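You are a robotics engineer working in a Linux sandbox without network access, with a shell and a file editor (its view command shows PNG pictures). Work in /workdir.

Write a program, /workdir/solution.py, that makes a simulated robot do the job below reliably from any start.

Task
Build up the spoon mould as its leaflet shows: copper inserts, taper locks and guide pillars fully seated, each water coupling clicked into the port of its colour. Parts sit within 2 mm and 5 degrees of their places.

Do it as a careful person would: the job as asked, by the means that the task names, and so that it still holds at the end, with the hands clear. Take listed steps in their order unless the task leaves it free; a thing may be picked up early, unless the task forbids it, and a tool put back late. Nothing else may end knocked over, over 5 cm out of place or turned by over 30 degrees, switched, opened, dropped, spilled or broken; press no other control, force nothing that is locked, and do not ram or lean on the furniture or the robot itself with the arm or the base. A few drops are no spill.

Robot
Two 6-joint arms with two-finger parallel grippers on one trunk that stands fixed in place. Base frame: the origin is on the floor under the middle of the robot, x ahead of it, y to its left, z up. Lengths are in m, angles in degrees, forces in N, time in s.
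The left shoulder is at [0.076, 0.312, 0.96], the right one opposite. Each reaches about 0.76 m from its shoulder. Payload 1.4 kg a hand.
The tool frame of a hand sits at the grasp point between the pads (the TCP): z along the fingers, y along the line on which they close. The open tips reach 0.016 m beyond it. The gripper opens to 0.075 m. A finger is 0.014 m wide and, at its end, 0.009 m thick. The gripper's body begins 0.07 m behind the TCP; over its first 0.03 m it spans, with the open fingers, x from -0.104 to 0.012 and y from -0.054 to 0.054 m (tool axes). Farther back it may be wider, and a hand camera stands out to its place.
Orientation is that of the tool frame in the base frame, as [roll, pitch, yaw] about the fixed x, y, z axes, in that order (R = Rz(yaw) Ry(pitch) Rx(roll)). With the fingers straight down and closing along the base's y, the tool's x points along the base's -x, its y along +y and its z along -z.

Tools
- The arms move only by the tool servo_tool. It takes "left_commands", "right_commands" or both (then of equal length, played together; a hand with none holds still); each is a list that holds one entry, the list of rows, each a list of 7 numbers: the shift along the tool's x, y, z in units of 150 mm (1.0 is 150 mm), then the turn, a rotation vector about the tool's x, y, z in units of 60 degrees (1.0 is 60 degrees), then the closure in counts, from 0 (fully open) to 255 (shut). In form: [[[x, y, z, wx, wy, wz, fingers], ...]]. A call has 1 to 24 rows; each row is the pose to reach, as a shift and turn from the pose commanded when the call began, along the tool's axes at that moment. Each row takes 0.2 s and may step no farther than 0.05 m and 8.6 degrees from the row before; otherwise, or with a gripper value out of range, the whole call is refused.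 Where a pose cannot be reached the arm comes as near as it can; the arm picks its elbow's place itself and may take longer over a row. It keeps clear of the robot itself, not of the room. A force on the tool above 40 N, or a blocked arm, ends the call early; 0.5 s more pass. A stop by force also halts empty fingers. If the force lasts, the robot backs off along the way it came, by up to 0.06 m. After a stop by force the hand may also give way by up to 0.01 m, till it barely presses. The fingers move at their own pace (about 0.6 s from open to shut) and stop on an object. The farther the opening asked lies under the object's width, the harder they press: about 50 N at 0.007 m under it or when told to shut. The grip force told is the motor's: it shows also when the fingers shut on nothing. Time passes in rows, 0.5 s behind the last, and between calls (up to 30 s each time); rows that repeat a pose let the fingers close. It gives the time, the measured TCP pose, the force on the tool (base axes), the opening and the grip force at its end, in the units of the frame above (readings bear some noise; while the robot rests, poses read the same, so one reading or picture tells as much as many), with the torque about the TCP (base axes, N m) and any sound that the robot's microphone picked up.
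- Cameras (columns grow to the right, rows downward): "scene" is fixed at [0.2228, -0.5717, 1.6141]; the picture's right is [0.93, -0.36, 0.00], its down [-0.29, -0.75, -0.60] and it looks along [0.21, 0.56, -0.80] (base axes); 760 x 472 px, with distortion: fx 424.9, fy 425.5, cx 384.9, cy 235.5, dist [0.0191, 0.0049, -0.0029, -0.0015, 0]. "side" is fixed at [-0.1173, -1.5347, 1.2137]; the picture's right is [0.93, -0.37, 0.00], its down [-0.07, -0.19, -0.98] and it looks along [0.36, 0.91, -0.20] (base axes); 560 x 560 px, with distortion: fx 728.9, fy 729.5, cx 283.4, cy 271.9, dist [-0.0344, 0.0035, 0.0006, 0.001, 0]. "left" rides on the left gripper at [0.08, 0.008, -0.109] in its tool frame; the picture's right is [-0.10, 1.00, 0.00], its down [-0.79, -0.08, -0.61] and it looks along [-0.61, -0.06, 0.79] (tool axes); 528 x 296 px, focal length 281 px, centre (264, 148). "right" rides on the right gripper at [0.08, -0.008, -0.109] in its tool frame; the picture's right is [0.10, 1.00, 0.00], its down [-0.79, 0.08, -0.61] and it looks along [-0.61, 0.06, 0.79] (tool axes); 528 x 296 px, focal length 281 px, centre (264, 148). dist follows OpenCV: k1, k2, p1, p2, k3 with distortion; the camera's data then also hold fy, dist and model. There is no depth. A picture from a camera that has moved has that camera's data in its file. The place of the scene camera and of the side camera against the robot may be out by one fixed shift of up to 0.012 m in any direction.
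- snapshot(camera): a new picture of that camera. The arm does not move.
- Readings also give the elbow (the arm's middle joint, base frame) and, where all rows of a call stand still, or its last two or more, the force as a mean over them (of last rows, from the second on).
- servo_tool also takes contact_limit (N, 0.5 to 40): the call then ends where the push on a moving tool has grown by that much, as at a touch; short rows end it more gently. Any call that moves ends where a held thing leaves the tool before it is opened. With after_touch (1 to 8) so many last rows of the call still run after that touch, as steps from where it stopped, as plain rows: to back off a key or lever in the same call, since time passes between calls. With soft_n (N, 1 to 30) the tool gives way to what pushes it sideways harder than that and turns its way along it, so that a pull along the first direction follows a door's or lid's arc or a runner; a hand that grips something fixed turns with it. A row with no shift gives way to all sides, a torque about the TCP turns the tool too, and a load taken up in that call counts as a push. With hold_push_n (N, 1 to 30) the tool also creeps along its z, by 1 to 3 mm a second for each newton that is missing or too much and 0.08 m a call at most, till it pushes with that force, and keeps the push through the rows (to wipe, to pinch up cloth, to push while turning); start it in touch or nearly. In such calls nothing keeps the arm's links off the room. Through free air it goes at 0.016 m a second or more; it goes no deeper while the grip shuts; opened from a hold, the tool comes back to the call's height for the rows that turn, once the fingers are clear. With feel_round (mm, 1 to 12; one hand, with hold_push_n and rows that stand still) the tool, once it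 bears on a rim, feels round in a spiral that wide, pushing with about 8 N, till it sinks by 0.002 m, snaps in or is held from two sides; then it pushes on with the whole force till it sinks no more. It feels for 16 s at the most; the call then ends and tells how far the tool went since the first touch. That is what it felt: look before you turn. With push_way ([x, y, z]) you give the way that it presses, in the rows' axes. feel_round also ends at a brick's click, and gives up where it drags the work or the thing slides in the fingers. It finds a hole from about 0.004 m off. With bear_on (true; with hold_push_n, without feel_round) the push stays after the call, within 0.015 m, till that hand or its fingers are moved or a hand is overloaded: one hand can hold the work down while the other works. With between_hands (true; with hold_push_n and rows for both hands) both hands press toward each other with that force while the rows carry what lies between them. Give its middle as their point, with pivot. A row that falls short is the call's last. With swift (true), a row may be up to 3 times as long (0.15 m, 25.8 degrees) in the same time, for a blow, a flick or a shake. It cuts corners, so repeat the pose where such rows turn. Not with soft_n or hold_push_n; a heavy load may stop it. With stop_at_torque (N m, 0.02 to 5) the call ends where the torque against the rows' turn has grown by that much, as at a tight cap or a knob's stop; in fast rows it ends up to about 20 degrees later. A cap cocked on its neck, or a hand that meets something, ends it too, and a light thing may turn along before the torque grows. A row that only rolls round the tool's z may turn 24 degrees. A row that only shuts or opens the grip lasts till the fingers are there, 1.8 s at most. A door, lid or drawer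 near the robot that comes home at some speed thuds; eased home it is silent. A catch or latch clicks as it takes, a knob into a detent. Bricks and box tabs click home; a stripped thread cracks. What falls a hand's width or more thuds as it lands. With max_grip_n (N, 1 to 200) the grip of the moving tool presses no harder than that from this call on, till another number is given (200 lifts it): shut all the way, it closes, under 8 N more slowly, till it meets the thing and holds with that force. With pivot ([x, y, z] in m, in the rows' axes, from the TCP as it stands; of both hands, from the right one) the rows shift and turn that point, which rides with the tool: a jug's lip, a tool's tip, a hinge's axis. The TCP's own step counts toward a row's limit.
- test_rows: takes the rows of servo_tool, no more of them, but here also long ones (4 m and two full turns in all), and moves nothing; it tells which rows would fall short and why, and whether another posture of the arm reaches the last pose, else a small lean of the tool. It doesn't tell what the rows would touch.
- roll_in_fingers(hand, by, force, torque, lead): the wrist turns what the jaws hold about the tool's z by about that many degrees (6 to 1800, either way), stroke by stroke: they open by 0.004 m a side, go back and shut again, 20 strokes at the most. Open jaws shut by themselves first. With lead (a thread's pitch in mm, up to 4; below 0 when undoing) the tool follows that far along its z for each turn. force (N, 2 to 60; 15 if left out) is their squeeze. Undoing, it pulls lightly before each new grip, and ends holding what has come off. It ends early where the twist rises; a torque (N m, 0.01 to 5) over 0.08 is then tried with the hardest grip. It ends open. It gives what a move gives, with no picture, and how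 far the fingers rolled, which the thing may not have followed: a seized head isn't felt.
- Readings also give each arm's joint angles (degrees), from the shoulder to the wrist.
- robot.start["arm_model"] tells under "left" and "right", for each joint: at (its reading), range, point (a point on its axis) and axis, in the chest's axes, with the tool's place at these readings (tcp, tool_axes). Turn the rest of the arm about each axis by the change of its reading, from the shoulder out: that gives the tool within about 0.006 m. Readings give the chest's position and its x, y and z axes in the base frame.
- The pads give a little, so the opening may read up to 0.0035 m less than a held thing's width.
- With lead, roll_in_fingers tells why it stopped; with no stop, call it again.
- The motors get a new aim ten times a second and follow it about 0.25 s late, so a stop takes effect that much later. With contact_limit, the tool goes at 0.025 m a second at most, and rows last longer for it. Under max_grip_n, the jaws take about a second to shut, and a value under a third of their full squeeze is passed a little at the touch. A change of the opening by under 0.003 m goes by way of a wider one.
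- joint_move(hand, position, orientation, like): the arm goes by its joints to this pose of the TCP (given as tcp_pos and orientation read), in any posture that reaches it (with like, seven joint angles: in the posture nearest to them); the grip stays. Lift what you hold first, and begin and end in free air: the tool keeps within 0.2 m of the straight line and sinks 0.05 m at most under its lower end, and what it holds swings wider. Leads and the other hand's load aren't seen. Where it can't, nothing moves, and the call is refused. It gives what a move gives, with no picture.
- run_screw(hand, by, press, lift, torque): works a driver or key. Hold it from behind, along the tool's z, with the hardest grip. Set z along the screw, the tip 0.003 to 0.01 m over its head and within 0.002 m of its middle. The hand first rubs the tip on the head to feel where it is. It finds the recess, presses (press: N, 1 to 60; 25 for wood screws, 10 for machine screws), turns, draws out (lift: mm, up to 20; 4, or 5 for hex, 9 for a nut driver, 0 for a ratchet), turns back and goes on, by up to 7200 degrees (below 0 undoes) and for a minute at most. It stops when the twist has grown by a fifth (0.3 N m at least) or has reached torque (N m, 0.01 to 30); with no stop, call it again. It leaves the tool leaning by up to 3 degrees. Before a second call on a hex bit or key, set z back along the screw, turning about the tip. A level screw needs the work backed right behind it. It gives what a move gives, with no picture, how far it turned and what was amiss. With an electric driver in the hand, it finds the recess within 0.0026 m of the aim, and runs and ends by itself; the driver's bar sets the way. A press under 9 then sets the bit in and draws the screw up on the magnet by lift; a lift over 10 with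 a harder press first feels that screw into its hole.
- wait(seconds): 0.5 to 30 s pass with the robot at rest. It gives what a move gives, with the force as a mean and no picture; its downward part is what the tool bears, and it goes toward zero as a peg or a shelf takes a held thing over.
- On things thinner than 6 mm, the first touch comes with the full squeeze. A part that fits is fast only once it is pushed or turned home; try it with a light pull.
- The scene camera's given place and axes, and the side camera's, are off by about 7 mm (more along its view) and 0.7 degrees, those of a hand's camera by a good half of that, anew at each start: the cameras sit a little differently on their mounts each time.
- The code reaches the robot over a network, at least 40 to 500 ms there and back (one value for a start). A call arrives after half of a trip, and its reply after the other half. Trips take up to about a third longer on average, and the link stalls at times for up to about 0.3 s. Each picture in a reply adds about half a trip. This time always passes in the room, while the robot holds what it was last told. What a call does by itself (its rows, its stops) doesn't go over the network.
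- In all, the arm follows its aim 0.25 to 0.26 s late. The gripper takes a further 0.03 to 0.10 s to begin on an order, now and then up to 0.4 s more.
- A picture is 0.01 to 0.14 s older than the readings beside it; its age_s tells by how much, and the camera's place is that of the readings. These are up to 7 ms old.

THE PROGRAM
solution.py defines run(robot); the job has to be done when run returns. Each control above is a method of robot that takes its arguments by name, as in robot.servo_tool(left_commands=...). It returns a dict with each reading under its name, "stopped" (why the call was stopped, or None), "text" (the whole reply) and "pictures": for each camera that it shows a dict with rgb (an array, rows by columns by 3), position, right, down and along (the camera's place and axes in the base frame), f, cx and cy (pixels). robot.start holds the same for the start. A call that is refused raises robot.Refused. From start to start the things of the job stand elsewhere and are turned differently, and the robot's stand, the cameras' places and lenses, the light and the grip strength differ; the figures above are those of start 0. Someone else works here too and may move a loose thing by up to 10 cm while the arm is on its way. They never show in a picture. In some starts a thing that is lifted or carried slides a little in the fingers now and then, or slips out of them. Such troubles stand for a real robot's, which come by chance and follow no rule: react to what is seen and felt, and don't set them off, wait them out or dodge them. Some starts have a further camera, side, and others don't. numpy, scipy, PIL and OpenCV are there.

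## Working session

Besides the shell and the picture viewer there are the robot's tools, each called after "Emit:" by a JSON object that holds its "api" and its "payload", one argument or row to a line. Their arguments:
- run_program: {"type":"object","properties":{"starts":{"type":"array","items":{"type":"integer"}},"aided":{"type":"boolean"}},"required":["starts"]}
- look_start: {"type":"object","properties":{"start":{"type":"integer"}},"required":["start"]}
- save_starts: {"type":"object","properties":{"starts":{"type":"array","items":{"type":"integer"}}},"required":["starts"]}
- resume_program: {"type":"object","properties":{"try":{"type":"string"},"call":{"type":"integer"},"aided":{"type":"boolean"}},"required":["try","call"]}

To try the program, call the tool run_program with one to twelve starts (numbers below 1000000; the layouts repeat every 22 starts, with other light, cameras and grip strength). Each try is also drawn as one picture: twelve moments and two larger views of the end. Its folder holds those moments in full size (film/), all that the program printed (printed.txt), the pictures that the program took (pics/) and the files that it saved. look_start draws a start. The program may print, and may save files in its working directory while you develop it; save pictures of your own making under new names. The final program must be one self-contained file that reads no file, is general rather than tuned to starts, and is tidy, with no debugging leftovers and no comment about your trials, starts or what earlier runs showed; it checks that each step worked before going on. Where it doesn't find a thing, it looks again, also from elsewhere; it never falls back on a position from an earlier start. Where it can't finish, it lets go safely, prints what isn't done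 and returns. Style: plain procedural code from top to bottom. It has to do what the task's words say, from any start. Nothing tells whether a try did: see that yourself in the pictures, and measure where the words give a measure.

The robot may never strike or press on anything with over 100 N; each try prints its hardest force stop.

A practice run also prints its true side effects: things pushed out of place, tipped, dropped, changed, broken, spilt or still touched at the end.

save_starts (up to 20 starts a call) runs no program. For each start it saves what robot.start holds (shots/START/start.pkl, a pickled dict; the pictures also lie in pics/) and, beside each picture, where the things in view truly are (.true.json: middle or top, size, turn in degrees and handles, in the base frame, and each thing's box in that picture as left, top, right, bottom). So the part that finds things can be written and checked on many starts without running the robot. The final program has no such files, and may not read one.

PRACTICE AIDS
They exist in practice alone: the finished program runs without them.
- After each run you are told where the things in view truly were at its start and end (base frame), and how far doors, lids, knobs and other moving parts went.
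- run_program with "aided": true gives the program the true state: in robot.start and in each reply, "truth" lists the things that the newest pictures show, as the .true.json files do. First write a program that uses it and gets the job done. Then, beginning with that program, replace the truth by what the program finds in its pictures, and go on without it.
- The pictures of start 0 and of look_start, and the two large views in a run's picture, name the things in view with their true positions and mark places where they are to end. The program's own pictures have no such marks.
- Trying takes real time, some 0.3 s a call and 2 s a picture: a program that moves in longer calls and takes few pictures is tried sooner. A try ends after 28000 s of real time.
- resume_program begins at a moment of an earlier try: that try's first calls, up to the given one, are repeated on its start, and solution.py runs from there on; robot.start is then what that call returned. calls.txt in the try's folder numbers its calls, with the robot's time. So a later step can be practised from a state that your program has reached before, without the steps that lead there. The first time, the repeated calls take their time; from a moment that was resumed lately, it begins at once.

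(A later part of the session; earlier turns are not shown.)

```bash
cd /workdir; cat src/9_work*
```

```text
# ---------------------------------------------------------------- taking and seating a part

def see_held(arm, views):
    """Fits of the held part: as it sat in the fingers, and as it sits if it has slid."""
    part, hand = arm.held, tool_pose(arm)
    axes, pose = hand @ frame(p=GRIP_POINT), hand @ part.in_hand
    outline = open_outline(part.shape, pose, [block(np.eye(4), *box) for box in (PLATE, MANIFOLD)])
    moves = move_grid(axes, 0, 0, 0, span(0.002, 0.002), 0, span(0.002, 0.002))
    steady = search(views, outline, pose, moves, axes, [0.4, 0.4 * len(views) ** 2, 0.4, 0.0015, 0.001, 0.0015], 2)
    moves = move_grid(axes, 0, span(36, 4), 0, span(0.018, 0.002), 0, span(0.018, 0.002))
    slid = search(views, outline, pose, moves, axes, [1, 3, 1, 0.003, 0.001, 0.003], 3)
    note('   held', *[x for f in (steady, slid) for x in (round(f.share, 2), f.count, untwist(inverse(axes) @ f.pose @ inverse(pose) @ axes) * np.repeat([57.3, 1000], 3))]); mark(views, part, steady.pose) #DEV
    steady.slid, slid.slid = False, True
    return slid if slid.share > steady.share + 0.15 and slid.count > 0.6 * steady.count else steady


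def see_loose(part, views):
    """Correct a resting part's pose by new views of it. False if it is not there."""
    axes, outline = frame(p=apply(part.pose, heart(part.kind))), open_outline(part.shape, part.pose, scenery(part))
    tip, turns = 2 if part.fallen else 0.1, span(8, 4) if part.kind == 'insert' or part.fallen else 0
    spread = [tip, tip, 2, 0.0015, 0.0015, 0.0007 if views[0].placed else 0.0015]
    steady = fit(views, outline, part.pose, axes, spread, (6, 4, 3, 2, 2))
    moved = search(views, outline, part.pose, move_grid(axes, 0, 0, turns, span(0.006, 0.002), span(0.006, 0.002), 0), axes, spread, 3)
    found = moved if moved.share > max(0.7, steady.share + 0.15) and moved.count > 30 else steady
    shown = colours_at(views, apply(found.pose, part.shape.points * [0.7, 0.7, 1]), scenery(part))
    colour = (shown == COLOURS[part.kind][0]).sum() / max((shown != UNSEEN).sum(), 1)
    note('   loose', round(steady.share, 2), round(moved.share, 2), found.count, round(colour, 2), (found.pose - part.pose)[:3, 3] / MM, [bool(v.placed) for v in views]); mark(views, part, found.pose) #DEV
    plain = COLOURS[part.kind][0] == STEEL or not colours_at(views, apply(found.pose, heart(part.kind))[None], scenery(part)).any()
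    needed = 0.65 if part.kind in COUPLINGS and colour <= 0.1 else 0.55
    there = found.share > needed and found.count > 15 and (colour > 0.1 or plain)
    part.pose = found.pose if there else part.pose
    return there


def see_in_place(part, place, views):
    """How far a part stands above its seat, or None if it is not seen in its place."""
    depth, seat = SEAT_DEPTH[part.kind], seat_pose(place)
    whole = open_outline(part.shape, seat, scenery(part))
    moves = move_grid(seat, 0, 0, 0, 0, 0, np.arange(-0.001, depth + 0.003, 0.001))
    tip = 1.5 if part.kind == 'insert' else 0.3
    spread = [tip, tip, 0.3, 0.0003, 0.0003, 0.003]
    found = search(views, lambda eye: whole(eye)[whole(eye)[:, 2] > depth / MM - 0.1], seat, moves, seat, spread, 3)
    rise = (apply(found.pose, part.shape.points) - apply(seat, part.shape.points))[:, 2].mean()
    note('   in place', round(found.share, 2), found.count, 'rise', round(rise / MM, 1), 'lean', round(lean(found.pose), 1), (found.pose - seat)[:2, 3] / MM, [bool(v.placed) for v in views]); mark(views, part, found.pose) #DEV
    if found.share < (0.5 if part.seated else 0.6) or found.count < 15 or length((found.pose - seat)[:2, 3]) > 0.003:
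        return None
    part.pose, part.fallen = found.pose, False
    return rise


def grip_pose(move):
    return skewed(move.part.pose @ move.hold, move.skew)


def opening_for(move):
    """How wide the fingers come to a part: with as much room to it as to what stands beside it."""
    hand, things, least = grip_pose(move), scenery(move.part), skewed_width(move.width, move.skew)
    widths = np.minimum(least + np.arange(0.020, 0.005, -0.002), 0.075)
    return max(widths, key=lambda width: min((width - least) / 2, clearance(apply(hand, fingers_at(width)), things, floor=-1)))


def standoff(arm, hand, part):
    """A pose of the open hand above its grip, clear of the part and of its neighbours, and drawn in if the elbow needs that."""
    points, things = hand_points(0.075 * (1 - arm.closure / 255)), scenery(part)
    least = max(0.035, apply(part.pose, part.shape.points)[:, 2].max() - apply(hand, fingers_at(0))[:, 2].min() + 0.012)
    for height in least + np.arange(4) * 0.01:
        above = shifted(hand, UP * height)
        if clearance(apply(above, points), things) > 0.01 or joints_for(arm, shifted(above, UP * 0.01)) is None:
            break
    ahead, things = np.cross(hand[:3, 1], UP), things + part_blocks(part)
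    inward = ahead * np.sign(ahead @ (shoulder_of(arm) - hand[:3, 3]))
    enough = clearance(apply(hand, points), things, 0.004) - 0.001
    for draw in np.arange(0.003, 0.025, 0.003):
        way = np.vstack([apply(hand, points) + (UP * height + inward * draw) * share for share in (0.15, 0.3, 0.5, 0.75, 1)])
        if true_joints(arm, above)[0][2] > EASY_ELBOW + 6 or clearance(way, things) < enough:
            break
        above = shifted(hand, UP * height + inward * draw)
    return above


def line_up(arm, start, way, back):
    """Bring the pads to where these joint angles put them, each joint backing off and coming in along its way."""
    bias, rates = np.zeros(6), point_rates(arm, start, GRIP_POINT)
    for count, tolerance in enumerate(np.linspace(1.2, 3, 5) * MM):
        follow(arm, [start + bias - way * back * share for share in (0.7, 1, 1, 0.7, 0.45, 0.2, 0)], learning=0)
        miss = rates @ (arm.q - start)
        note('   lined', miss / MM, arm.q - start, way) #DEV
        if length(miss * [1, 1, 0.5]) < tolerance:
            break
        bias -= np.linalg.pinv(rates) @ miss / (count + 1.4)


def close_in(arm, hand, above):
    """Line the open fingers up over a part, and sink them round it with every joint going on the way it came.

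    Where they come to rest off their mark, they go up again and allow for that.
    """
    start, path, target = reach(arm, above), straight(arm, above, hand, 0.008), apply(hand, GRIP_POINT)
    sinking = np.where(path[-1] - start > [0, -0.2, 0, 0, 0, 0], 1, -1)
    way, allowance, stalls = np.r_[sinking[0], 1, sinking[2:]], np.zeros(6), 0
    for count, tolerance in enumerate(np.array([2.2, 2.6, 3.2, 4.0, 5.0]) * MM):
        line_up(arm, start, way, BACK_OFF + np.abs(path[0] - start))
        lead, expected = arm.aim - start + drag(arm, sinking, start) - drag(arm, way, start), path[-1] + arm.q - start
        drive(arm, [q + lead + allowance * (i + 1) / len(path) for i, q in enumerate(path)] + [path[-1] + lead + allowance])
        note('   sunk', (apply(tool_pose(arm), GRIP_POINT) - target) / MM, arm.q - path[-1]) #DEV
        lag = (expected - arm.q) / (count + 1.5)
        short = creep_down(arm, GRIP_POINT, target[2] + MM)
        allowance += np.clip(lag, -0.5, 0.5) if short > 0.005 else lag
        rest(arm)
        miss = apply(tool_pose(arm), GRIP_POINT) - target
        note('   at grip', miss / MM) #DEV
        on_table = target[2] < TABLE + 0.016 and 0.0012 < short < 0.005
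        if length(miss[:2] if on_table else miss) < tolerance:
            return
        stalls += short > 0.005
        if stalls == 2:
            break
        follow(arm, path[-2::-1] + [start], learning=0)
    raise RuntimeError('the fingers did not get to the part')


def home_in(arm, part):
    """Look at a part from the hand that is over it, and correct both by that. False if it is not where it was."""
    planned, view = part.pose, placed_view(arm, part)
    if not see_loose(part, [view]) and not part.confirmed:
        lose(part)
        return False
    change = apply(part.pose, heart(part.kind)) - apply(planned, heart(part.kind))
    if not view.placed and length(change) < 0.007:
        arm.fix, part.pose = shifted(arm.fix, -change), shifted(part.pose, -change)
        return True
    return length(change) < 0.004


def take(move):
    """Grip a part. False if it is not where it was."""
    arm, part = move.arm, move.part
    arm.closure = closure_for(opening_for(move))
    travel(arm, standoff(arm, grip_pose(move), part))
    if not home_in(arm, part):
        return False
    hand, pads = grip_pose(move), frame(p=GRIP_POINT)
    part.takes, part.confirmed = part.takes + 1, False
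    S.failures.append(hand)
    close_in(arm, hand, standoff(arm, hand, part))
    error = untwist(inverse(pads) @ inverse(tool_pose(arm)) @ hand @ pads)
    set_grip(arm, 0)
    note('   shut', arm.width) #DEV
    if not 0.6 * move.width < arm.width < move.width + 0.003 + min(length(move.skew), 24) / 4000:
        raise RuntimeError('the fingers did not close on the part')
    S.failures.pop()
    part.in_hand = pads @ twist(error * [0, 1, 0, 1, 0, 1]) @ inverse(pads) @ inverse(move.hold)
    arm.held, part.width, S.heard = part, arm.width, ''
    return True


def rise(arm, height):
    follow(arm, upright_path(arm, arm.q, height) or [arm.q])


def shove(move):
    """Shove a part along with the foot of the held pillar. It has to be looked for afterwards."""
    arm, part, hand = move.arm, move.part, move.hand
    above = tool_pose(arm, (upright_path(arm, reach(arm, hand), 0.03) or [reach(arm, hand)])[-1])
    travel(arm, above)
    hand_view(arm) #DEV
    follow(arm, straight(arm, above, hand, 0.005), learning=0)
    creep_down(arm, GRIP_POINT, apply(hand, GRIP_POINT)[2])
    note('   behind', (tool_pose(arm) - hand)[:3, 3] / MM, arm.q); S.robot.snapshot(camera='scene') #DEV
    S.failures.append(hand)
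    part.pose, part.takes = shifted(part.pose, move.stroke / 2), 0
    lose(part)
    follow(arm, straight(arm, hand, shifted(hand, move.stroke), 0.004), learning=0)
    note('   shoved', (tool_pose(arm) - hand)[:3, 3] / MM, move.stroke / MM, S.log[-2][4]); S.robot.snapshot(camera='scene') #DEV
    follow(arm, straight(arm, tool_pose(arm), shifted(hand, move.stroke * 0.85 + UP * 0.045)), learning=0)


def hover(arm, hand, point, height):
    """Bring a point of the hand this far above where it is to go, last by the shoulder alone."""
    q = reach(arm, hand)
    lift = np.array([0, 1, 0, 0, 0, 0]) / point_rates(arm, q, point)[2, 1]
    high = tool_pose(arm, q + lift * (height + 0.03))
    travel(arm, high)
    q = reach(arm, high)
    follow(arm, [q - lift * drop for drop in (0.012, 0.022, 0.03)])


def lower(arm, point, target):
    """Aim a point of the hand with the wrist, and let the shoulder lower it onto the target."""
    drop, start = settle(arm, point, target)[1] - arm.q[1], arm.q.copy()
    follow(arm, [start + [0, x, 0, 0, 0, 0] for x in (0.3 * drop, 0.6 * drop, drop, drop + 0.4, drop + 0.8)], learning=0)


def push(arm, hand, point, forces):
    """Go straight to a pose and push a point of the hand down with one force after another, stirring a little.

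    Yields how far the point is still above where it should be.
    """
    path = straight(arm, tool_pose(arm), hand, 0.005)
    follow(arm, path, learning=0)
    base = arm.aim
    for force in forces:
        force = min(force, most_push(arm, path[-1], point))
        aim = base + give(arm, path[-1], force, point) - give(arm, path[-1])
        stir = [aim + [0, 0, 0, a, b, 0] for a, b in ((0, 2), (2, 0), (0, -2), (-2, 0), (0, 0), (0, 0))]
        drive(arm, [(arm.aim + aim) / 2] + stir)
        short = apply(tool_pose(arm), point) - apply(hand, point)
        note(f'   push {force}', short / MM, S.log[-1][4]) #DEV
        yield short[2] + 0.0004 * force


def relax(arm):
    drive(arm, [(arm.aim + arm.q) / 2, arm.q])


def let_go(arm):
    """Open the fingers, draw back and return a view of the part."""
    part = arm.held
    relax(arm)
    arm.held, part.in_hand = None, None
    set_grip(arm, min(0.075, part.width + 0.011))
    follow(arm, straight(arm, tool_pose(arm), standoff(arm, tool_pose(arm), part)))
    return placed_view(arm, part)


def helper_view(arm, target):
    """A view of the held part from the side, by the other hand's camera."""
    helper, hand = other_arm(arm), tool_pose(arm)
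    if not go_to_view(helper, target, 0.32, 30, 0, bearing(hand[:3, 2] - hand[:3, 0]) + arm.side * 75):
        return []
    view = placed_view(helper)
    park(helper)
    return [view] if view.placed else []


def bring(move, helped):
    """Carry the part over its goal and see how it sits in the fingers. False if that calls for a new plan."""
    arm, part, planned = move.arm, move.part, move.part.in_hand
    hover(arm, move.goal @ inverse(planned), planned[:3, 3], 0.02 if part.kind == 'insert' else 0.015)
    views = [placed_view(arm)]
    note('   hover', (part.pose - move.goal)[:3, 3] / MM, bool(views[0].placed), untwist(inverse(tool_pose(arm)) @ inverse(arm.fix) @ tool_pose(arm)) * np.repeat([57.3, 1000], 3)) #DEV
    found = see_held(arm, views)
    if helped or found.slid or found.share < 0.55:
        found = see_held(arm, views + helper_view(arm, move.goal[:3, 3] + UP * 0.02))
    part.doubts = part.doubts + 1 if found.share < 0.45 else 0
    if part.doubts:
        return part.doubts > 1
    part.pose, part.in_hand = found.pose, inverse(tool_pose(arm)) @ found.pose
    change = untwist(inverse(planned) @ part.in_hand)
    return length(change[:2]) < math.radians(3.5) and length(change[3:]) < 0.006


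def set_down(move):
    """Put the held part on the table and let go."""
    arm, part = move.arm, move.part
    follow(arm, straight(arm, tool_pose(arm), shifted(move.goal, -UP * 0.003) @ inverse(part.in_hand), 0.005), learning=0)
    note('   down', (tool_pose(arm) @ part.in_hand - move.goal)[:3, 3] / MM, lean(tool_pose(arm) @ part.in_hand), lean(move.goal)) #DEV
    creep_down(arm, part.in_hand[:3, 3], move.goal[2, 3])
    note('   down', (tool_pose(arm) @ part.in_hand - move.goal)[:3, 3] / MM) #DEV
    move.goal[:2, 3] = (tool_pose(arm) @ part.in_hand)[:2, 3]
    part.pose, part.fallen = move.goal, lean(move.goal) > 20
    part.takes -= 1
    if not see_loose(part, [let_go(arm)]):
        lose(part)


def resting_hand(arm):
    """A pose of the hand that puts the held part on the free table, well inside its edges and as upright as it gets."""
    part, points, field = arm.held, carried_points(arm), field_without(arm.held)
    choices = product((-0.15, -0.12, -0.06), span(0.21, 0.03), span(90, 30), range(-30, 71, 5))
    hands = np.array([frame(hand_axes(heading, tilt), (x, y, 0)) for x, y, heading, tilt in choices])
    hands[:, 2, 3] = [TABLE - apply(hand, points)[:, 2].min() for hand in hands]
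    poses = hands @ part.in_hand
    costs = strain(arm, hands, part.width + 0.011, field) + 20 * (1 - np.abs(poses[:, 2, 2])) ** 0.5
    return hands[(costs + np.maximum(0, 12 - room(field, poses, part.shape.points, -1) / MM) ** 2).argmin()]


def lay_down(arm):
    """Lower the held part onto the table however it sits in the fingers, and let go. It has to be looked for afterwards."""
    part, hand = arm.held, resting_hand(arm)
    travel(arm, shifted(hand, UP * 0.03))
    follow(arm, straight(arm, tool_pose(arm), hand, 0.005), learning=0)
    creep_down(arm, GRIP_POINT, apply(hand, GRIP_POINT)[2])
    part.pose = tool_pose(arm) @ part.in_hand
    let_go(arm)
    lose(part)


def free_depth(move):
    """How deep the hand can take the part into its place before it meets something. An insert's weight calls for more room."""
    part, things = move.part, scenery(move.part)
    for depth in np.arange(SEAT_DEPTH[part.kind], move.depth, -0.001):
        hand = shifted(move.goal, -UP * depth) @ inverse(part.in_hand)
        fingers, body = (clearance(apply(hand, points), things) for points in (fingers_at(part.width + 0.011), BODY_POINTS * MM))
        if fingers > (0.003 if part.kind == 'insert' and depth > 0.0045 else 0.001) and body > 0.005:
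            return depth
    return move.depth


def seat(move):
    """Put the held part into its place and let go. False if it missed the opening and is still in the fingers."""
    arm, part, place = move.arm, move.part, move.place
    foot, depth = part.in_hand[:3, 3], free_depth(move)
    aside = [(0, 0), (0, 0), (2, 0), (-2, 0), (0, 2), (0, -2)][place.misses % 6]
    S.settles = [] #DEV
    lower(arm, foot, (place.mouth + [*aside, 0]) * MM)
    note('   settle', S.settles, 'down', apply(tool_pose(arm), foot) / MM - place.mouth, 'lean', round(lean(tool_pose(arm) @ part.in_hand), 1), 'depth', round(depth / MM)) #DEV
    first = min(depth, 0.008)
    inside = shifted(move.goal, -UP * first) @ inverse(part.in_hand)
    if not any(short < max(first - 0.0035, 0.0015) for short in push(arm, inside, foot, (2, 5, 9))):
        place.misses += 1
        rise(arm, 0.03)
        return False
    if depth > first + 0.001:
        coupling = part.kind in COUPLINGS
        forces = (8, 13, 19, 26) if coupling else (3, 7)
        for short in push(arm, shifted(move.goal, -UP * depth) @ inverse(part.in_hand), foot, forces):
            if 'snap' in S.heard if coupling else short < 0.0015:
                break
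    relax(arm)
    if depth > 0.0035 and 'snap' not in S.heard:
        view = placed_view(arm)
        found = see_held(arm, [view])
        note('   inside', found.pose[:3, 3] / MM - place.mouth, bool(view.placed)) #DEV
        if view.placed and found.share > 0.55 and found.pose[2, 3] > move.goal[2, 3] - 0.001:
            place.misses += 1
            rise(arm, 0.03)
            return False
    part.pose = shifted(move.goal, -UP * depth)
    check_seat(part, place, let_go(arm))
    return True


def check_seat(part, place, view):
    """See whether a part is home, and press it home if it is not."""
    coupling = part.kind in COUPLINGS
    for force in (10, 18, 28, 0):
        views = [view] if view and view.placed else []
        level = views and abs(bearing([length((view.pose - part.pose)[:2, 3]), view.pose[2, 3] - 0.02])) < 38
        height = see_in_place(part, place, views) if level else None
        for swing, steepness in ((-20, 28), (30, 28), (-60, 42)):
            if height is None or height > 0.0012 and steepness < 40:
                views += look_at(place.mouth * MM + UP * 0.01, 0.2, steepness, [swing], part)
                height = see_in_place(part, place, [one for one in views if one.placed] or views) if views else None
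        if height is None:
            lose(part)
            return
        silent = coupling and 'snap' not in S.heard
        if silent and force == 10:
            check_ends(part)
        if part.fallen:
            return
        if height < 0.0015 and not (silent and force):
            part.seated, place.part = True, part
            return
        view = press(part, force) if force else None


def press(part, force):
    """Press on a part's top with the shut fingertips. Returns a view of it afterwards, or None if it is out of reach."""
    top, field = apply(part.pose, UP * part.shape.height), distance_field(bodies(part), S.field)
    tip = np.array([0.005, 0.0, 0.016])
    tilts, headings = (x.ravel() for x in np.meshgrid(range(0, 66, 5), range(0, 360, 15)))
    hands = np.array([frame(hand_axes(heading, tilt), top) @ frame(p=-tip) for tilt, heading in zip(tilts, headings)])
    costs = np.array([strain(arm, shifted(hands, -UP * 0.004), 0, field) + np.abs(tilts - 15) / 20 for arm in S.arms])
    if costs.min() == math.inf:
        return None
    arm, hand = S.arms[costs.min(1).argmin()], hands[costs.min(0).argmin()]
    arm.closure = 255
    hover(arm, hand, tip, 0.015)
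    placed_view(arm, part)
    lower(arm, tip, top)
    list(push(arm, shifted(hand, -UP * 0.004), tip, (force / 2, force)))
    relax(arm)
    rise(arm, 0.02)
    arm.closure = closure_for(0.05)
    follow(arm, straight(arm, tool_pose(arm), standoff(arm, hand, part)))
    return placed_view(arm, part)


def recover():
    """After a stop or a slip: bring the aims back to the arms, open empty hands and lift them clear."""
    for arm in S.arms:
        if arm.aim is None:
            read(S.robot.wait(seconds=1))
        if arm.held is not None and (not holding(arm) or arm.held.kind in COUPLINGS and 'snap' in S.heard):
            arm.held.pose = tool_pose(arm) @ arm.held.in_hand
            lose(arm.held)
            arm.held = None
        if arm.aim is None:
            joint_move(arm, np.clip(arm.reading, JOINT_LOW, JOINT_HIGH))
        if arm.held is None and tool_pose(arm)[2, 3] < 0.1:
            set_grip(arm, min(0.075, arm.width + 0.012))
        if tool_pose(arm)[2, 3] < 0.1:
            rise(arm, 0.04)


def carry_out(move):
    note('MOVE', move.part.kind, move.part.pose[:2, 3] / MM, '->', move.goal[:2, 3] / MM, move.arm.name, round(move.cost, 1), move.note) #DEV
    if move.stroke is not None:
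        if take(move.grab):
            shove(move)
    elif (move.arm.held or take(move)) and bring(move, move.place is not None and move.place.misses > 0):
        seat(move) if move.place else set_down(move)


def held_parts():
    return [arm.held for arm in S.arms if arm.held]


def attempt(step, *arguments):
    """Do a step, after getting clear if the last one went wrong. Returns what it returns, or None if it goes wrong."""
    try:
        if S.trouble:
            recover()
        S.trouble = False
        return step(*arguments)
    except (RuntimeError, ValueError, S.robot.Refused) as trouble:
        print('Trying again:', trouble)
        S.trouble = True
        return None


def recover_parts(place):
    """Find the parts that are lost; one that was last at the mouth of the place may have gone in."""
    for part in lost_parts():
        if part.kind == place.kind and part.last_spot is not None and length((part.last_spot - place.mouth * MM)[:2]) < 0.02:
            part.pose = mouth_pose(place)
            check_seat(part, place, None)
    if any(not part.searches or part.kind == place.kind for part in lost_parts()):
        search_table([])


def work_on(place):
    """One step towards filling a place. True if it is filled or nothing is left to try."""
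    if any(part.doubts == 1 for part in held_parts()):
        empty_hands()
    if not held_parts():
        recover_parts(place)
    move = None if place.part else choose_move(place)
    if move is not None:
        carry_out(move)
    return move is None or place.part is not None


def put_aside(part):
    """One step towards setting a part down on the free table. False if there is no way."""
    move = best_move(part, None, field_without(part), 2 if part.in_hand is not None else stops_for(part))
    if move.cost < math.inf:
        carry_out(move)
    return move.cost < math.inf


def empty_hands():
    """One step towards setting a held part down. True once the hands are empty."""
    for arm in S.arms:
        if arm.held is not None and not put_aside(arm.held):
            lay_down(arm)
    return not held_parts()


def free_up(part):
    """One step towards getting a part out before the others shut it in. True if that needs no more."""
    if part.pose is None and not part.searches and not held_parts():
        search_table([])
    return part.pose is None or not (part.in_hand is not None or shut_in(part)) or not put_aside(part)


def repeat(step, times, *arguments):
    return any(attempt(step, *arguments) for _ in range(times))


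def fill(place):
    """Work on a place until its part is home. False if that does not come about."""
    for _ in range(2):
        if place.part is None:
            repeat(work_on, 16, place)
            repeat(empty_hands, 4)
    return place.part is not None


def inspect():
    """Look the mould over from both sides, and see to any part that is not home."""
    views = [view for y in (0.07, -0.07) for view in look_at(np.array([0, y, 0.01]), 0.26, 30, (-25, 25))]
    for place in [place for place in S.places if place.part]:
        part = place.part
        height = see_in_place(part, place, views)
        if height is None or height > 0.0015:
            part.seated, place.part, S.heard = False, None, 'snap'
            check_seat(part, place, None)
    return True


def clear_hands():
    for arm in S.arms:
        park(arm)
    return True


def begin(robot):
    S.robot, S.places, S.arms = robot, new_places(), [new_arm('left', 1), new_arm('right', -1)]
    S.parts = [Record(kind=place.kind, shape=SHAPES[place.kind], pose=None, in_hand=None, width=0.0, fallen=False, seated=False,
                      takes=0, doubts=0, searches=0, confirmed=False, last_spot=None) for place in S.places]
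    S.heard, S.trouble, S.failures, S.caution = '', False, [], 0.045
    S.leaflet = frame(rot_y(LEAFLET_LEAN), (0.125, -0.04, TABLE))
    S.log, S.views, S.settles, S.clock = [], [], [], 0 #DEV
    read(robot.start)


def get_ready():
    """Find the mould, calibrate the arms by it and take stock of the table. False if the mould is not found."""
    mould = locate_mould()
    if mould is None:
        return False
    S.base = inverse(frame(rot_z(bearing(mould[:3, 0])), [*mould[:2, 3], PLATE_HEIGHT]))
    for arm in S.arms:
        calibrate(arm)
        joint_move(arm, rest_joints(arm))
    views = survey(S.arms[0]) + survey(S.arms[1])
    S.leaflet = find_leaflet(views)
    S.field = distance_field(fixtures())
    note('leaflet', S.log[-1][1:], 'mould', mould[:3, 3], [len(a.sights) for a in S.arms]) #DEV
    surveyed() #DEV
    attempt(search_table, views)
    S.caution = 0.03
    return True


def build():
    """Fill the places in the leaflet's order, never going on past one that stays empty."""
    for _ in range(2):
        if not all(map(fill, S.places)):
            return
        repeat(inspect, 2)
        if all(place.part for place in S.places):
            return


def run(robot):
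    begin(robot)
    if not attempt(get_ready):
        print('Not done: the mould could not be found and looked over.')
        return
    for part in S.parts:
        repeat(free_up, 5, part)
        repeat(empty_hands, 4)
    build()
    repeat(clear_hands, 3)
    empty = [place.kind for place in S.places if place.part is None]
    print('Not done: ' + ', '.join(empty) if empty else 'The mould is built up.')
```

```bash
cd /workdir; cat src/1_core.py src/2_move.py
```

```text
"""Build up the spoon mould: inserts, taper locks, water couplings, guide pillars.

All planning is done in the mould's own frame: origin in the middle of the plate's top face,
x towards the leaflet, y towards the water ports, z up. Lengths are in metres unless a name
or comment says mm; joint angles are in degrees.
"""
import math
from itertools import chain, product
from types import SimpleNamespace as Record

import cv2
import numpy as np
from scipy.ndimage import map_coordinates
from scipy.optimize import least_squares
from scipy.spatial.transform import Rotation

MM = 0.001
PLATE_HEIGHT = 0.78
TABLE = -0.040
UP = np.array([0.0, 0.0, 1.0])

# What is known during one run: the robot, its arms, the parts and the places.
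S = Record()


# ---------------------------------------------------------------- geometry

def turn(vector):
    return cv2.Rodrigues(np.asarray(vector, float))[0]


def turn_vector(R):
    return Rotation.from_matrix(R[:3, :3]).as_rotvec()


def rot_x(degrees):
    return turn([math.radians(degrees), 0, 0])


def rot_y(degrees):
    return turn([0, math.radians(degrees), 0])


def rot_z(degrees):
    return turn([0, 0, math.radians(degrees)])


def frame(R=None, p=(0, 0, 0)):
    M = np.eye(4)
    if R is not None:
        M[:3, :3] = R
    M[:3, 3] = p
    return M


def inverse(M):
    return frame(M[:3, :3].T, -M[:3, :3].T @ M[:3, 3])


def apply(M, points):
    return (np.reshape(points, (-1, 3)) @ M[:3, :3].T + M[:3, 3]).reshape(np.shape(points))


def apply_each(poses, points):
    return points @ poses[:, :3, :3].transpose(0, 2, 1) + poses[:, None, :3, 3]


def shifted(M, by):
    moved = M.copy()
    moved[..., :3, 3] += by
    return moved


def twist(x):
    return frame(turn(x[:3]), x[3:6])


def untwist(M):
    return np.r_[turn_vector(M), M[:3, 3]]


def length(v):
    return np.linalg.norm(v, axis=-1)


def bearing(v):
    return math.degrees(math.atan2(v[1], v[0]))


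def lean(M):
    """Angle between a thing's own z axis and the vertical."""
    return math.degrees(math.acos(np.clip(M[2, 2], -1, 1)))


def hand_axes(heading, tilt):
    """Fingers closing level, leaning from straight down towards the heading by tilt."""
    return rot_z(heading) @ rot_y(-tilt) @ np.diag([-1.0, 1.0, -1.0])


# ---------------------------------------------------------------- arm model

UPPER_ARM, FOREARM, FOREARM_BEND = 0.264, math.hypot(0.245, 0.06), math.atan2(0.06, 0.245)
WRIST_TO_TCP = np.array([0.044, 0.0, 0.1663])
JOINT_LOW = np.array([-140, -80, 22, -83, 10, -113])
JOINT_HIGH = np.array([165, 110, 165, 83, 170, 113])
CAMERA_MOUNT = frame(Rotation.from_matrix([[-0.0977, -0.7871, -0.6091], [0.9952, -0.0773, -0.0598],
                                           [0.0, -0.6120, 0.7909]]).as_matrix(), [0.0803, 0.0077, -0.1089])


def links(side, q):
    """Elbow, wrist and tool pose in the base frame for six joint angles."""
    R = rot_z(-side * q[0])
    shoulder = np.array([0.06, 0.3 * side, 0.96]) + R @ [0.02, 0, 0]
    R = R @ rot_y(q[1])
    elbow = shoulder + R @ [0, 0, UPPER_ARM]
    R = R @ rot_y(q[2] - 90)
    wrist = elbow + R @ [0.245, 0, 0.06]
    R = R @ rot_y(q[3])
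    flange = wrist + R @ [0.074, 0, 0]
    R = R @ rot_z(side * (q[4] - 90)) @ rot_x(-side * q[5]) @ rot_y(90)
    return elbow, wrist, frame(R, flange + R @ WRIST_TO_TCP)


def forward(side, q):
    return links(side, q)[2]


def backward(side, M):
    """Joint angles for one or many tool poses in the base frame; NaN where a pose is out of reach."""
    x, y, z = np.moveaxis(M[..., :3, 3] - M[..., :3, :3] @ WRIST_TO_TCP - [0.06, 0.3 * side, 0.96], -1, 0)
    swing = np.arctan2(y, x)
    c, s, up = np.cos(swing)[..., None], np.sin(swing)[..., None], M[..., 2, :3]
    ahead, aside = c * M[..., 0, :3] + s * M[..., 1, :3], c * M[..., 1, :3] - s * M[..., 0, :3]
    pitch, yaw = np.arctan2(-up[..., 2], ahead[..., 2]), np.arcsin(np.clip(aside[..., 2], -1, 1))
    out, rise = np.hypot(x, y) - 0.02 - 0.074 * np.cos(pitch), z + 0.074 * np.sin(pitch)
    cosine = (out ** 2 + rise ** 2 - UPPER_ARM ** 2 - FOREARM ** 2) / (2 * UPPER_ARM * FOREARM)
    bend = np.arccos(np.where(np.abs(cosine) <= 1, cosine, np.nan))
    q2 = np.arctan2(out, rise) - np.arctan2(FOREARM * np.sin(bend), UPPER_ARM + FOREARM * cosine)
    q3 = bend + FOREARM_BEND
    along = np.cos(pitch) * ahead[..., 0] - np.sin(pitch) * up[..., 0]
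    across = np.sin(pitch) * ahead[..., 0] + np.cos(pitch) * up[..., 0]
    roll = np.arctan2(np.cos(yaw) * aside[..., 0] - np.sin(yaw) * along, -across)
    return np.degrees(np.stack([-side * swing, q2, q3, pitch - q2 - q3 + math.pi / 2, math.pi / 2 + side * yaw, -side * roll], -1))


def droop(q):
    """How far the joints give under the arm's own weight without the readings showing it."""
    upper, fore, hand = np.moveaxis(np.sin(np.radians(np.cumsum(q[..., 1:4], -1))), -1, 0)
    none = np.zeros_like(upper)
    return np.stack([none, 0.56 * upper - 0.55 * fore + 0.12 * hand, 0.88 * fore + 0.1 * hand, 0.31 * hand, none, none], -1)


def shortfall(arm, q, undo=False):
    """Change of the joints by which an arm falls short of its readings as its elbow straightens, or the reverse.

    The readings are off by a shift that goes with the wrist's offsets, and a straight elbow cannot make that up.
    """
    swing, bend = np.radians(q[..., 0]), np.radians(q[..., 2]) - FOREARM_BEND
    shift = (0.0039 * arm.offset[3] + 0.0033) * np.cos(swing) + 0.0015 * arm.offset[4] * np.sin(swing)
    shift, slack = shift * np.sin(np.radians(q[..., 1]) + bend / 2) / (UPPER_ARM + FOREARM), 1 - np.cos(bend / 2)
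    if undo:
        slack = (slack + np.sqrt(np.where(slack > np.abs(shift), slack ** 2 - shift ** 2, np.nan))) / 2
    else:
        slack = slack + np.minimum(shift ** 2 / (4 * slack + 1e-9), np.abs(shift))
    return np.degrees(2 * np.arccos(1 - slack) - bend)[..., None] * [0, -0.49, 1, -0.51, 0, 0]


def unfixed_pose(arm, q):
    q = q + arm.offset + droop(q + arm.offset)
    return arm.base @ forward(arm.side, q + shortfall(arm, q)) @ arm.wrist


def tool_pose(arm, q=None):
    """Where the tool truly is, in the mould's frame, at the given or the last read joint angles."""
    return arm.fix @ unfixed_pose(arm, arm.q if q is None else q)


def true_joints(arm, M):
    """Joint readings that put the tool truly at one or many poses, and how far they are from their limits."""
    q = backward(arm.side, inverse(arm.fix @ arm.base) @ M @ inverse(arm.wrist))
    q = q + shortfall(arm, q, True)
    q = q - droop(q) - arm.offset
    return q, np.nan_to_num(np.minimum(q - JOINT_LOW, JOINT_HIGH - q), nan=-1.0)


def joints_for(arm, M):
    """Joint readings that put the tool truly at M, or None."""
    q, spare = true_joints(arm, M)
    return q if spare.min() > 0 else None


def point_rates(arm, q, point):
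    """How a point of the tool moves per degree of each joint (3 by 6)."""
    here = apply(tool_pose(arm, q), point)
    return np.array([apply(tool_pose(arm, q + 0.01 * step), point) - here for step in np.eye(6)]).T / 0.01


def shoulder_of(arm):
    return apply(arm.base, [0.06, 0.3 * arm.side, 0.96])


def other_arm(arm):
    return S.arms[arm is S.arms[0]]


def new_arm(name, side):
    mirror = np.diag([1.0, side, 1.0, 1.0])
    mount = mirror @ CAMERA_MOUNT @ np.diag([side, 1.0, 1.0, 1.0])
    return Record(name=name, side=side, mount=mount, base=None, offset=np.zeros(6), wrist=np.eye(4), fix=np.eye(4),
                  calibration=np.zeros(18), sights=[], reading=np.zeros(6), slack=np.zeros(6), q=None, aim=None,
                  closure=0, width=0.075, table=None, held=None,
                  drag={1: np.array([0.35, 1.6, 0.9, 1.3, 1.2, 0.9]), -1: np.array([0.35, 2.1, 1.3, 1.3, 1.2, 0.9])})


# ---------------------------------------------------------------- moving an arm

# The joints are springs with dry friction: an aim has to lie beyond the wanted angle by the
# joint's drag, and by the give under whatever load the hand bears.
STIFFNESS = np.array([80.0, 80.0, 80.0, 10.0, 10.0, 10.0])
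PLAY = np.array([0.13, 0.11, 0.10, 0.08, 0.12, 0.0])
# How far the hand yields to each newton without the readings showing it.
SAG = 0.0005
# How far each joint draws back before it comes in again from one side.
BACK_OFF = np.array([0.6, 1.2, 0.8, 1.0, 1.0, 1.0])
# With the elbow straighter than this the arm is hard to steer, and friction reads as a large force.
EASY_ELBOW = 42


def read(reply):
    for arm in S.arms:
        R = Rotation.from_euler('xyz', reply[arm.name + '_orientation'], degrees=True).as_matrix()
        q = backward(arm.side, frame(R, reply[arm.name + '_tcp_pos']))
        q = q if q[2] > 35 else np.delete(reply[arm.name + '_joint angles'], 2)
        arm.slack = np.clip(arm.slack + q - arm.reading, -PLAY, PLAY)
        arm.reading, arm.q, arm.width = q, q - arm.slack, reply[arm.name + '_gripper_width']
    return reply


def check_move(arm, reply, aim):
    """Take in the reply to a move. Raises if it was cut short, which leaves the arm's aim unknown."""
    read(reply)
    S.heard += ' '.join(line for line in reply['text'].splitlines() if line.startswith('heard'))
    S.log.append(('drive', arm.name, aim, arm.reading, reply[arm.name + '_ft_force'], reply['time_s'], reply['stopped'])); said(reply) #DEV
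    arm.aim = None if reply['stopped'] or 'out of reach' in reply['text'] else aim
    if arm.aim is None:
        raise RuntimeError(f'the {arm.name} arm was stopped: ' + (reply['stopped'] or 'out of reach'))
    if arm.held is not None and not holding(arm):
        raise RuntimeError(f'the part has left the {arm.name} hand')


def joint_move(arm, q):
    """Go to joint angles by the robot's own joint move, which also puts the aim at a known place."""
    M = forward(arm.side, q)
    angles = Rotation.from_matrix(M[:3, :3]).as_euler('xyz', degrees=True)
    reply = S.robot.joint_move(hand=arm.name, position=M[:3, 3].tolist(), orientation=angles.tolist(),
                               like=np.insert(q, 2, 0).tolist())
    check_move(arm, reply, q)


def drive(arm, aims):
    """Play a list of joint aims, a row each or more where the step is long."""
    steps, last = [], arm.aim
    for aim in aims:
        for count in range(1, 200):
            part = [last + (aim - last) * i / count for i in range(count + 1)]
            poses = [forward(arm.side, q) for q in part]
            moves = np.array([untwist(inverse(a) @ b) for a, b in zip(poses, poses[1:])])
            if length(moves[:, 3:]).max() < 0.048 and length(moves[:, :3]).max() < math.radians(8.3):
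                break
        steps += part[1:]
        last = aim
    for first in range(0, len(steps), 24):
        batch = steps[first:first + 24]
        back = inverse(forward(arm.side, arm.aim))
        moves = [untwist(back @ forward(arm.side, q)) for q in batch]
        rows = [(m[3:] / 0.15).tolist() + (m[:3] / math.radians(60)).tolist() + [arm.closure] for m in moves]
        check_move(arm, S.robot.servo_tool(**{arm.name + '_commands': [rows]}), batch[-1])


def holding(arm):
    return arm.held is not None and arm.width > 0.55 * arm.held.width


def give(arm, q, push=0.0, point=(0, 0, 0)):
    """Extra joint aim that carries the held part and pushes a point of the tool down by push newtons."""
    torque = -push * point_rates(arm, q, point)[2] if push else np.zeros(6)
    if arm.held is not None:
        torque = torque + arm.held.shape.weight * point_rates(arm, q, arm.held.in_hand[:3, 3])[2]
    return np.degrees(np.degrees(torque) / STIFFNESS)


def most_push(arm, q, point):
    """The hardest push down that keeps the aim so near to the tool that the robot does not take it for blocked."""
    return 10 * 0.12 / length(point_rates(arm, q, (0, 0, 0)) @ (give(arm, q, 10, point) - give(arm, q)))


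def burden(q):
    """Each joint's drag as a share of its usual one: the shoulder's grows with the reach."""
    out = np.sin(np.radians(np.cumsum(q[1:4])) - [0, FOREARM_BEND, 0]) @ [UPPER_ARM, FOREARM, 0.15]
    return np.array([1, 0.42 + 1.3 * abs(out), 1, 1, 1, 1])


def drag(arm, way, q):
    return burden(q) * (arm.drag[1] * (1 + way) - arm.drag[-1] * (1 - way)) / 2


def follow(arm, path, learning=0.2):
    """Move through joint angles, leading each joint by its drag, and learn the drag from where it ends."""
    aims, last, way, run = [], arm.q, np.zeros(6), np.zeros(6)
    for q in path:
        step = q - last
        moves = np.abs(step) > 0.12
        run = np.where(moves & (np.sign(step) != way), 0, run) + np.abs(step) * moves
        way = np.where(moves, np.sign(step), way)
        last = np.where(moves, q, last)
        aims.append(last + drag(arm, way, q) + give(arm, q))
    drive(arm, aims + aims[-1:])
    arm.slack = np.where(run > 0.5, way * PLAY, arm.slack)
    arm.q = arm.reading - arm.slack
    short = (last - arm.q) * way / burden(last)
    S.log.append(('follow', arm.name, last, aims[-1], arm.q, way, run, arm.held and arm.held.shape.weight)) #DEV
    for sign in (1, -1):
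        learn = (way == sign) & (run > 1.0) & (np.abs(short) < 1.5) & (last[2] > EASY_ELBOW)
        arm.drag[sign] = np.clip(arm.drag[sign] + learning * short * learn, 0.1, 3.0)


def rest(arm):
    """Take the lead off the joints, which else creep on whenever the fingers shake them. A straight arm is best left alone."""
    if arm.q[2] > EASY_ELBOW + 2:
        follow(arm, [arm.q])


def joint_line(start, end, step=7.0):
    count = max(1, math.ceil(np.abs(end - start).max() / step))
    return [start + (end - start) * i / count for i in range(1, count + 1)]


def reach_near(arm, M):
    """Joint angles for a pose, with the hand leaning a little otherwise if that is what it takes; or None."""
    for extra in (0, 1, 2, 4, 7, 10, 14, 19, 25, -5, -10, -20):
        q = joints_for(arm, M @ frame(rot_y(-extra)))
        if q is not None:
            return q
    return None


def reach(arm, M):
    q = reach_near(arm, M)
    if q is None:
        raise RuntimeError(f'a pose is out of the {arm.name} arm\'s reach')
    return q


def straight(arm, start, end, step=0.012):
    """Joint angles along a straight way between two tool poses."""
    move = untwist(inverse(start) @ end)
    count = max(1, math.ceil(max(length(move[3:]) / step, length(move[:3]) / 0.08)))
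    return [reach(arm, start @ twist(move * i / count)) for i in range(1, count + 1)]


def closure_for(width):
    return int(np.clip(round(255 * (1 - width / 0.075)), 0, 255))


def set_grip(arm, width):
    arm.closure = closure_for(width)
    drive(arm, [arm.aim])


def creep_down(arm, point, height):
    """Let the shoulder lower a point of the tool to a height that it has stopped just short of. Returns how far it is still short."""
    for _ in range(3):
        high = apply(tool_pose(arm), point)[2] - height
        if 0.0012 < high < 0.015:
            drive(arm, [arm.aim - [0, min(high, 0.006) / point_rates(arm, arm.q, point)[2, 1], 0, 0, 0, 0]] * 2)
    return apply(tool_pose(arm), point)[2] - height


def settle(arm, point, target):
    """Aim a point of the tool with the two light wrist joints, so that the shoulder alone lowers it onto the target.

    Returns the joint angles at the target. Each try backs off and comes in from the same side.
    """
    bias, tries = np.zeros(6), np.zeros(6)
    side = np.r_[0, 0, 0, np.sign(point_rates(arm, arm.q, point)[2, 3:5]), 0]
    for tolerance in np.r_[np.linspace(0.6, 1.3, 10) * MM, math.inf]:
        q = arm.q.copy()
        for _ in range(2):
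            rates = point_rates(arm, q, point)
            q[[1, 3, 4]] += np.linalg.solve(rates[:, [1, 3, 4]], target - apply(tool_pose(arm, q), point))
        miss = rates * np.where(side != 0, q - arm.q, 0)
        S.log.append(('settle', arm.name, length(miss.sum(1)) / MM)); S.settles.append(round(float(length(miss.sum(1)) / MM), 1)) #DEV
        if length(miss.sum(1)) < tolerance:
            return q
        moves = length(miss.T) > tolerance / 2
        above = np.where(moves, q, arm.q)
        follow(arm, [above + moves * (bias + share * side) for share in (1.0, 1.3, 0.6, 0)], learning=0)
        tries += moves
        bias += moves * (above - arm.q) / (tries + 0.3)
```

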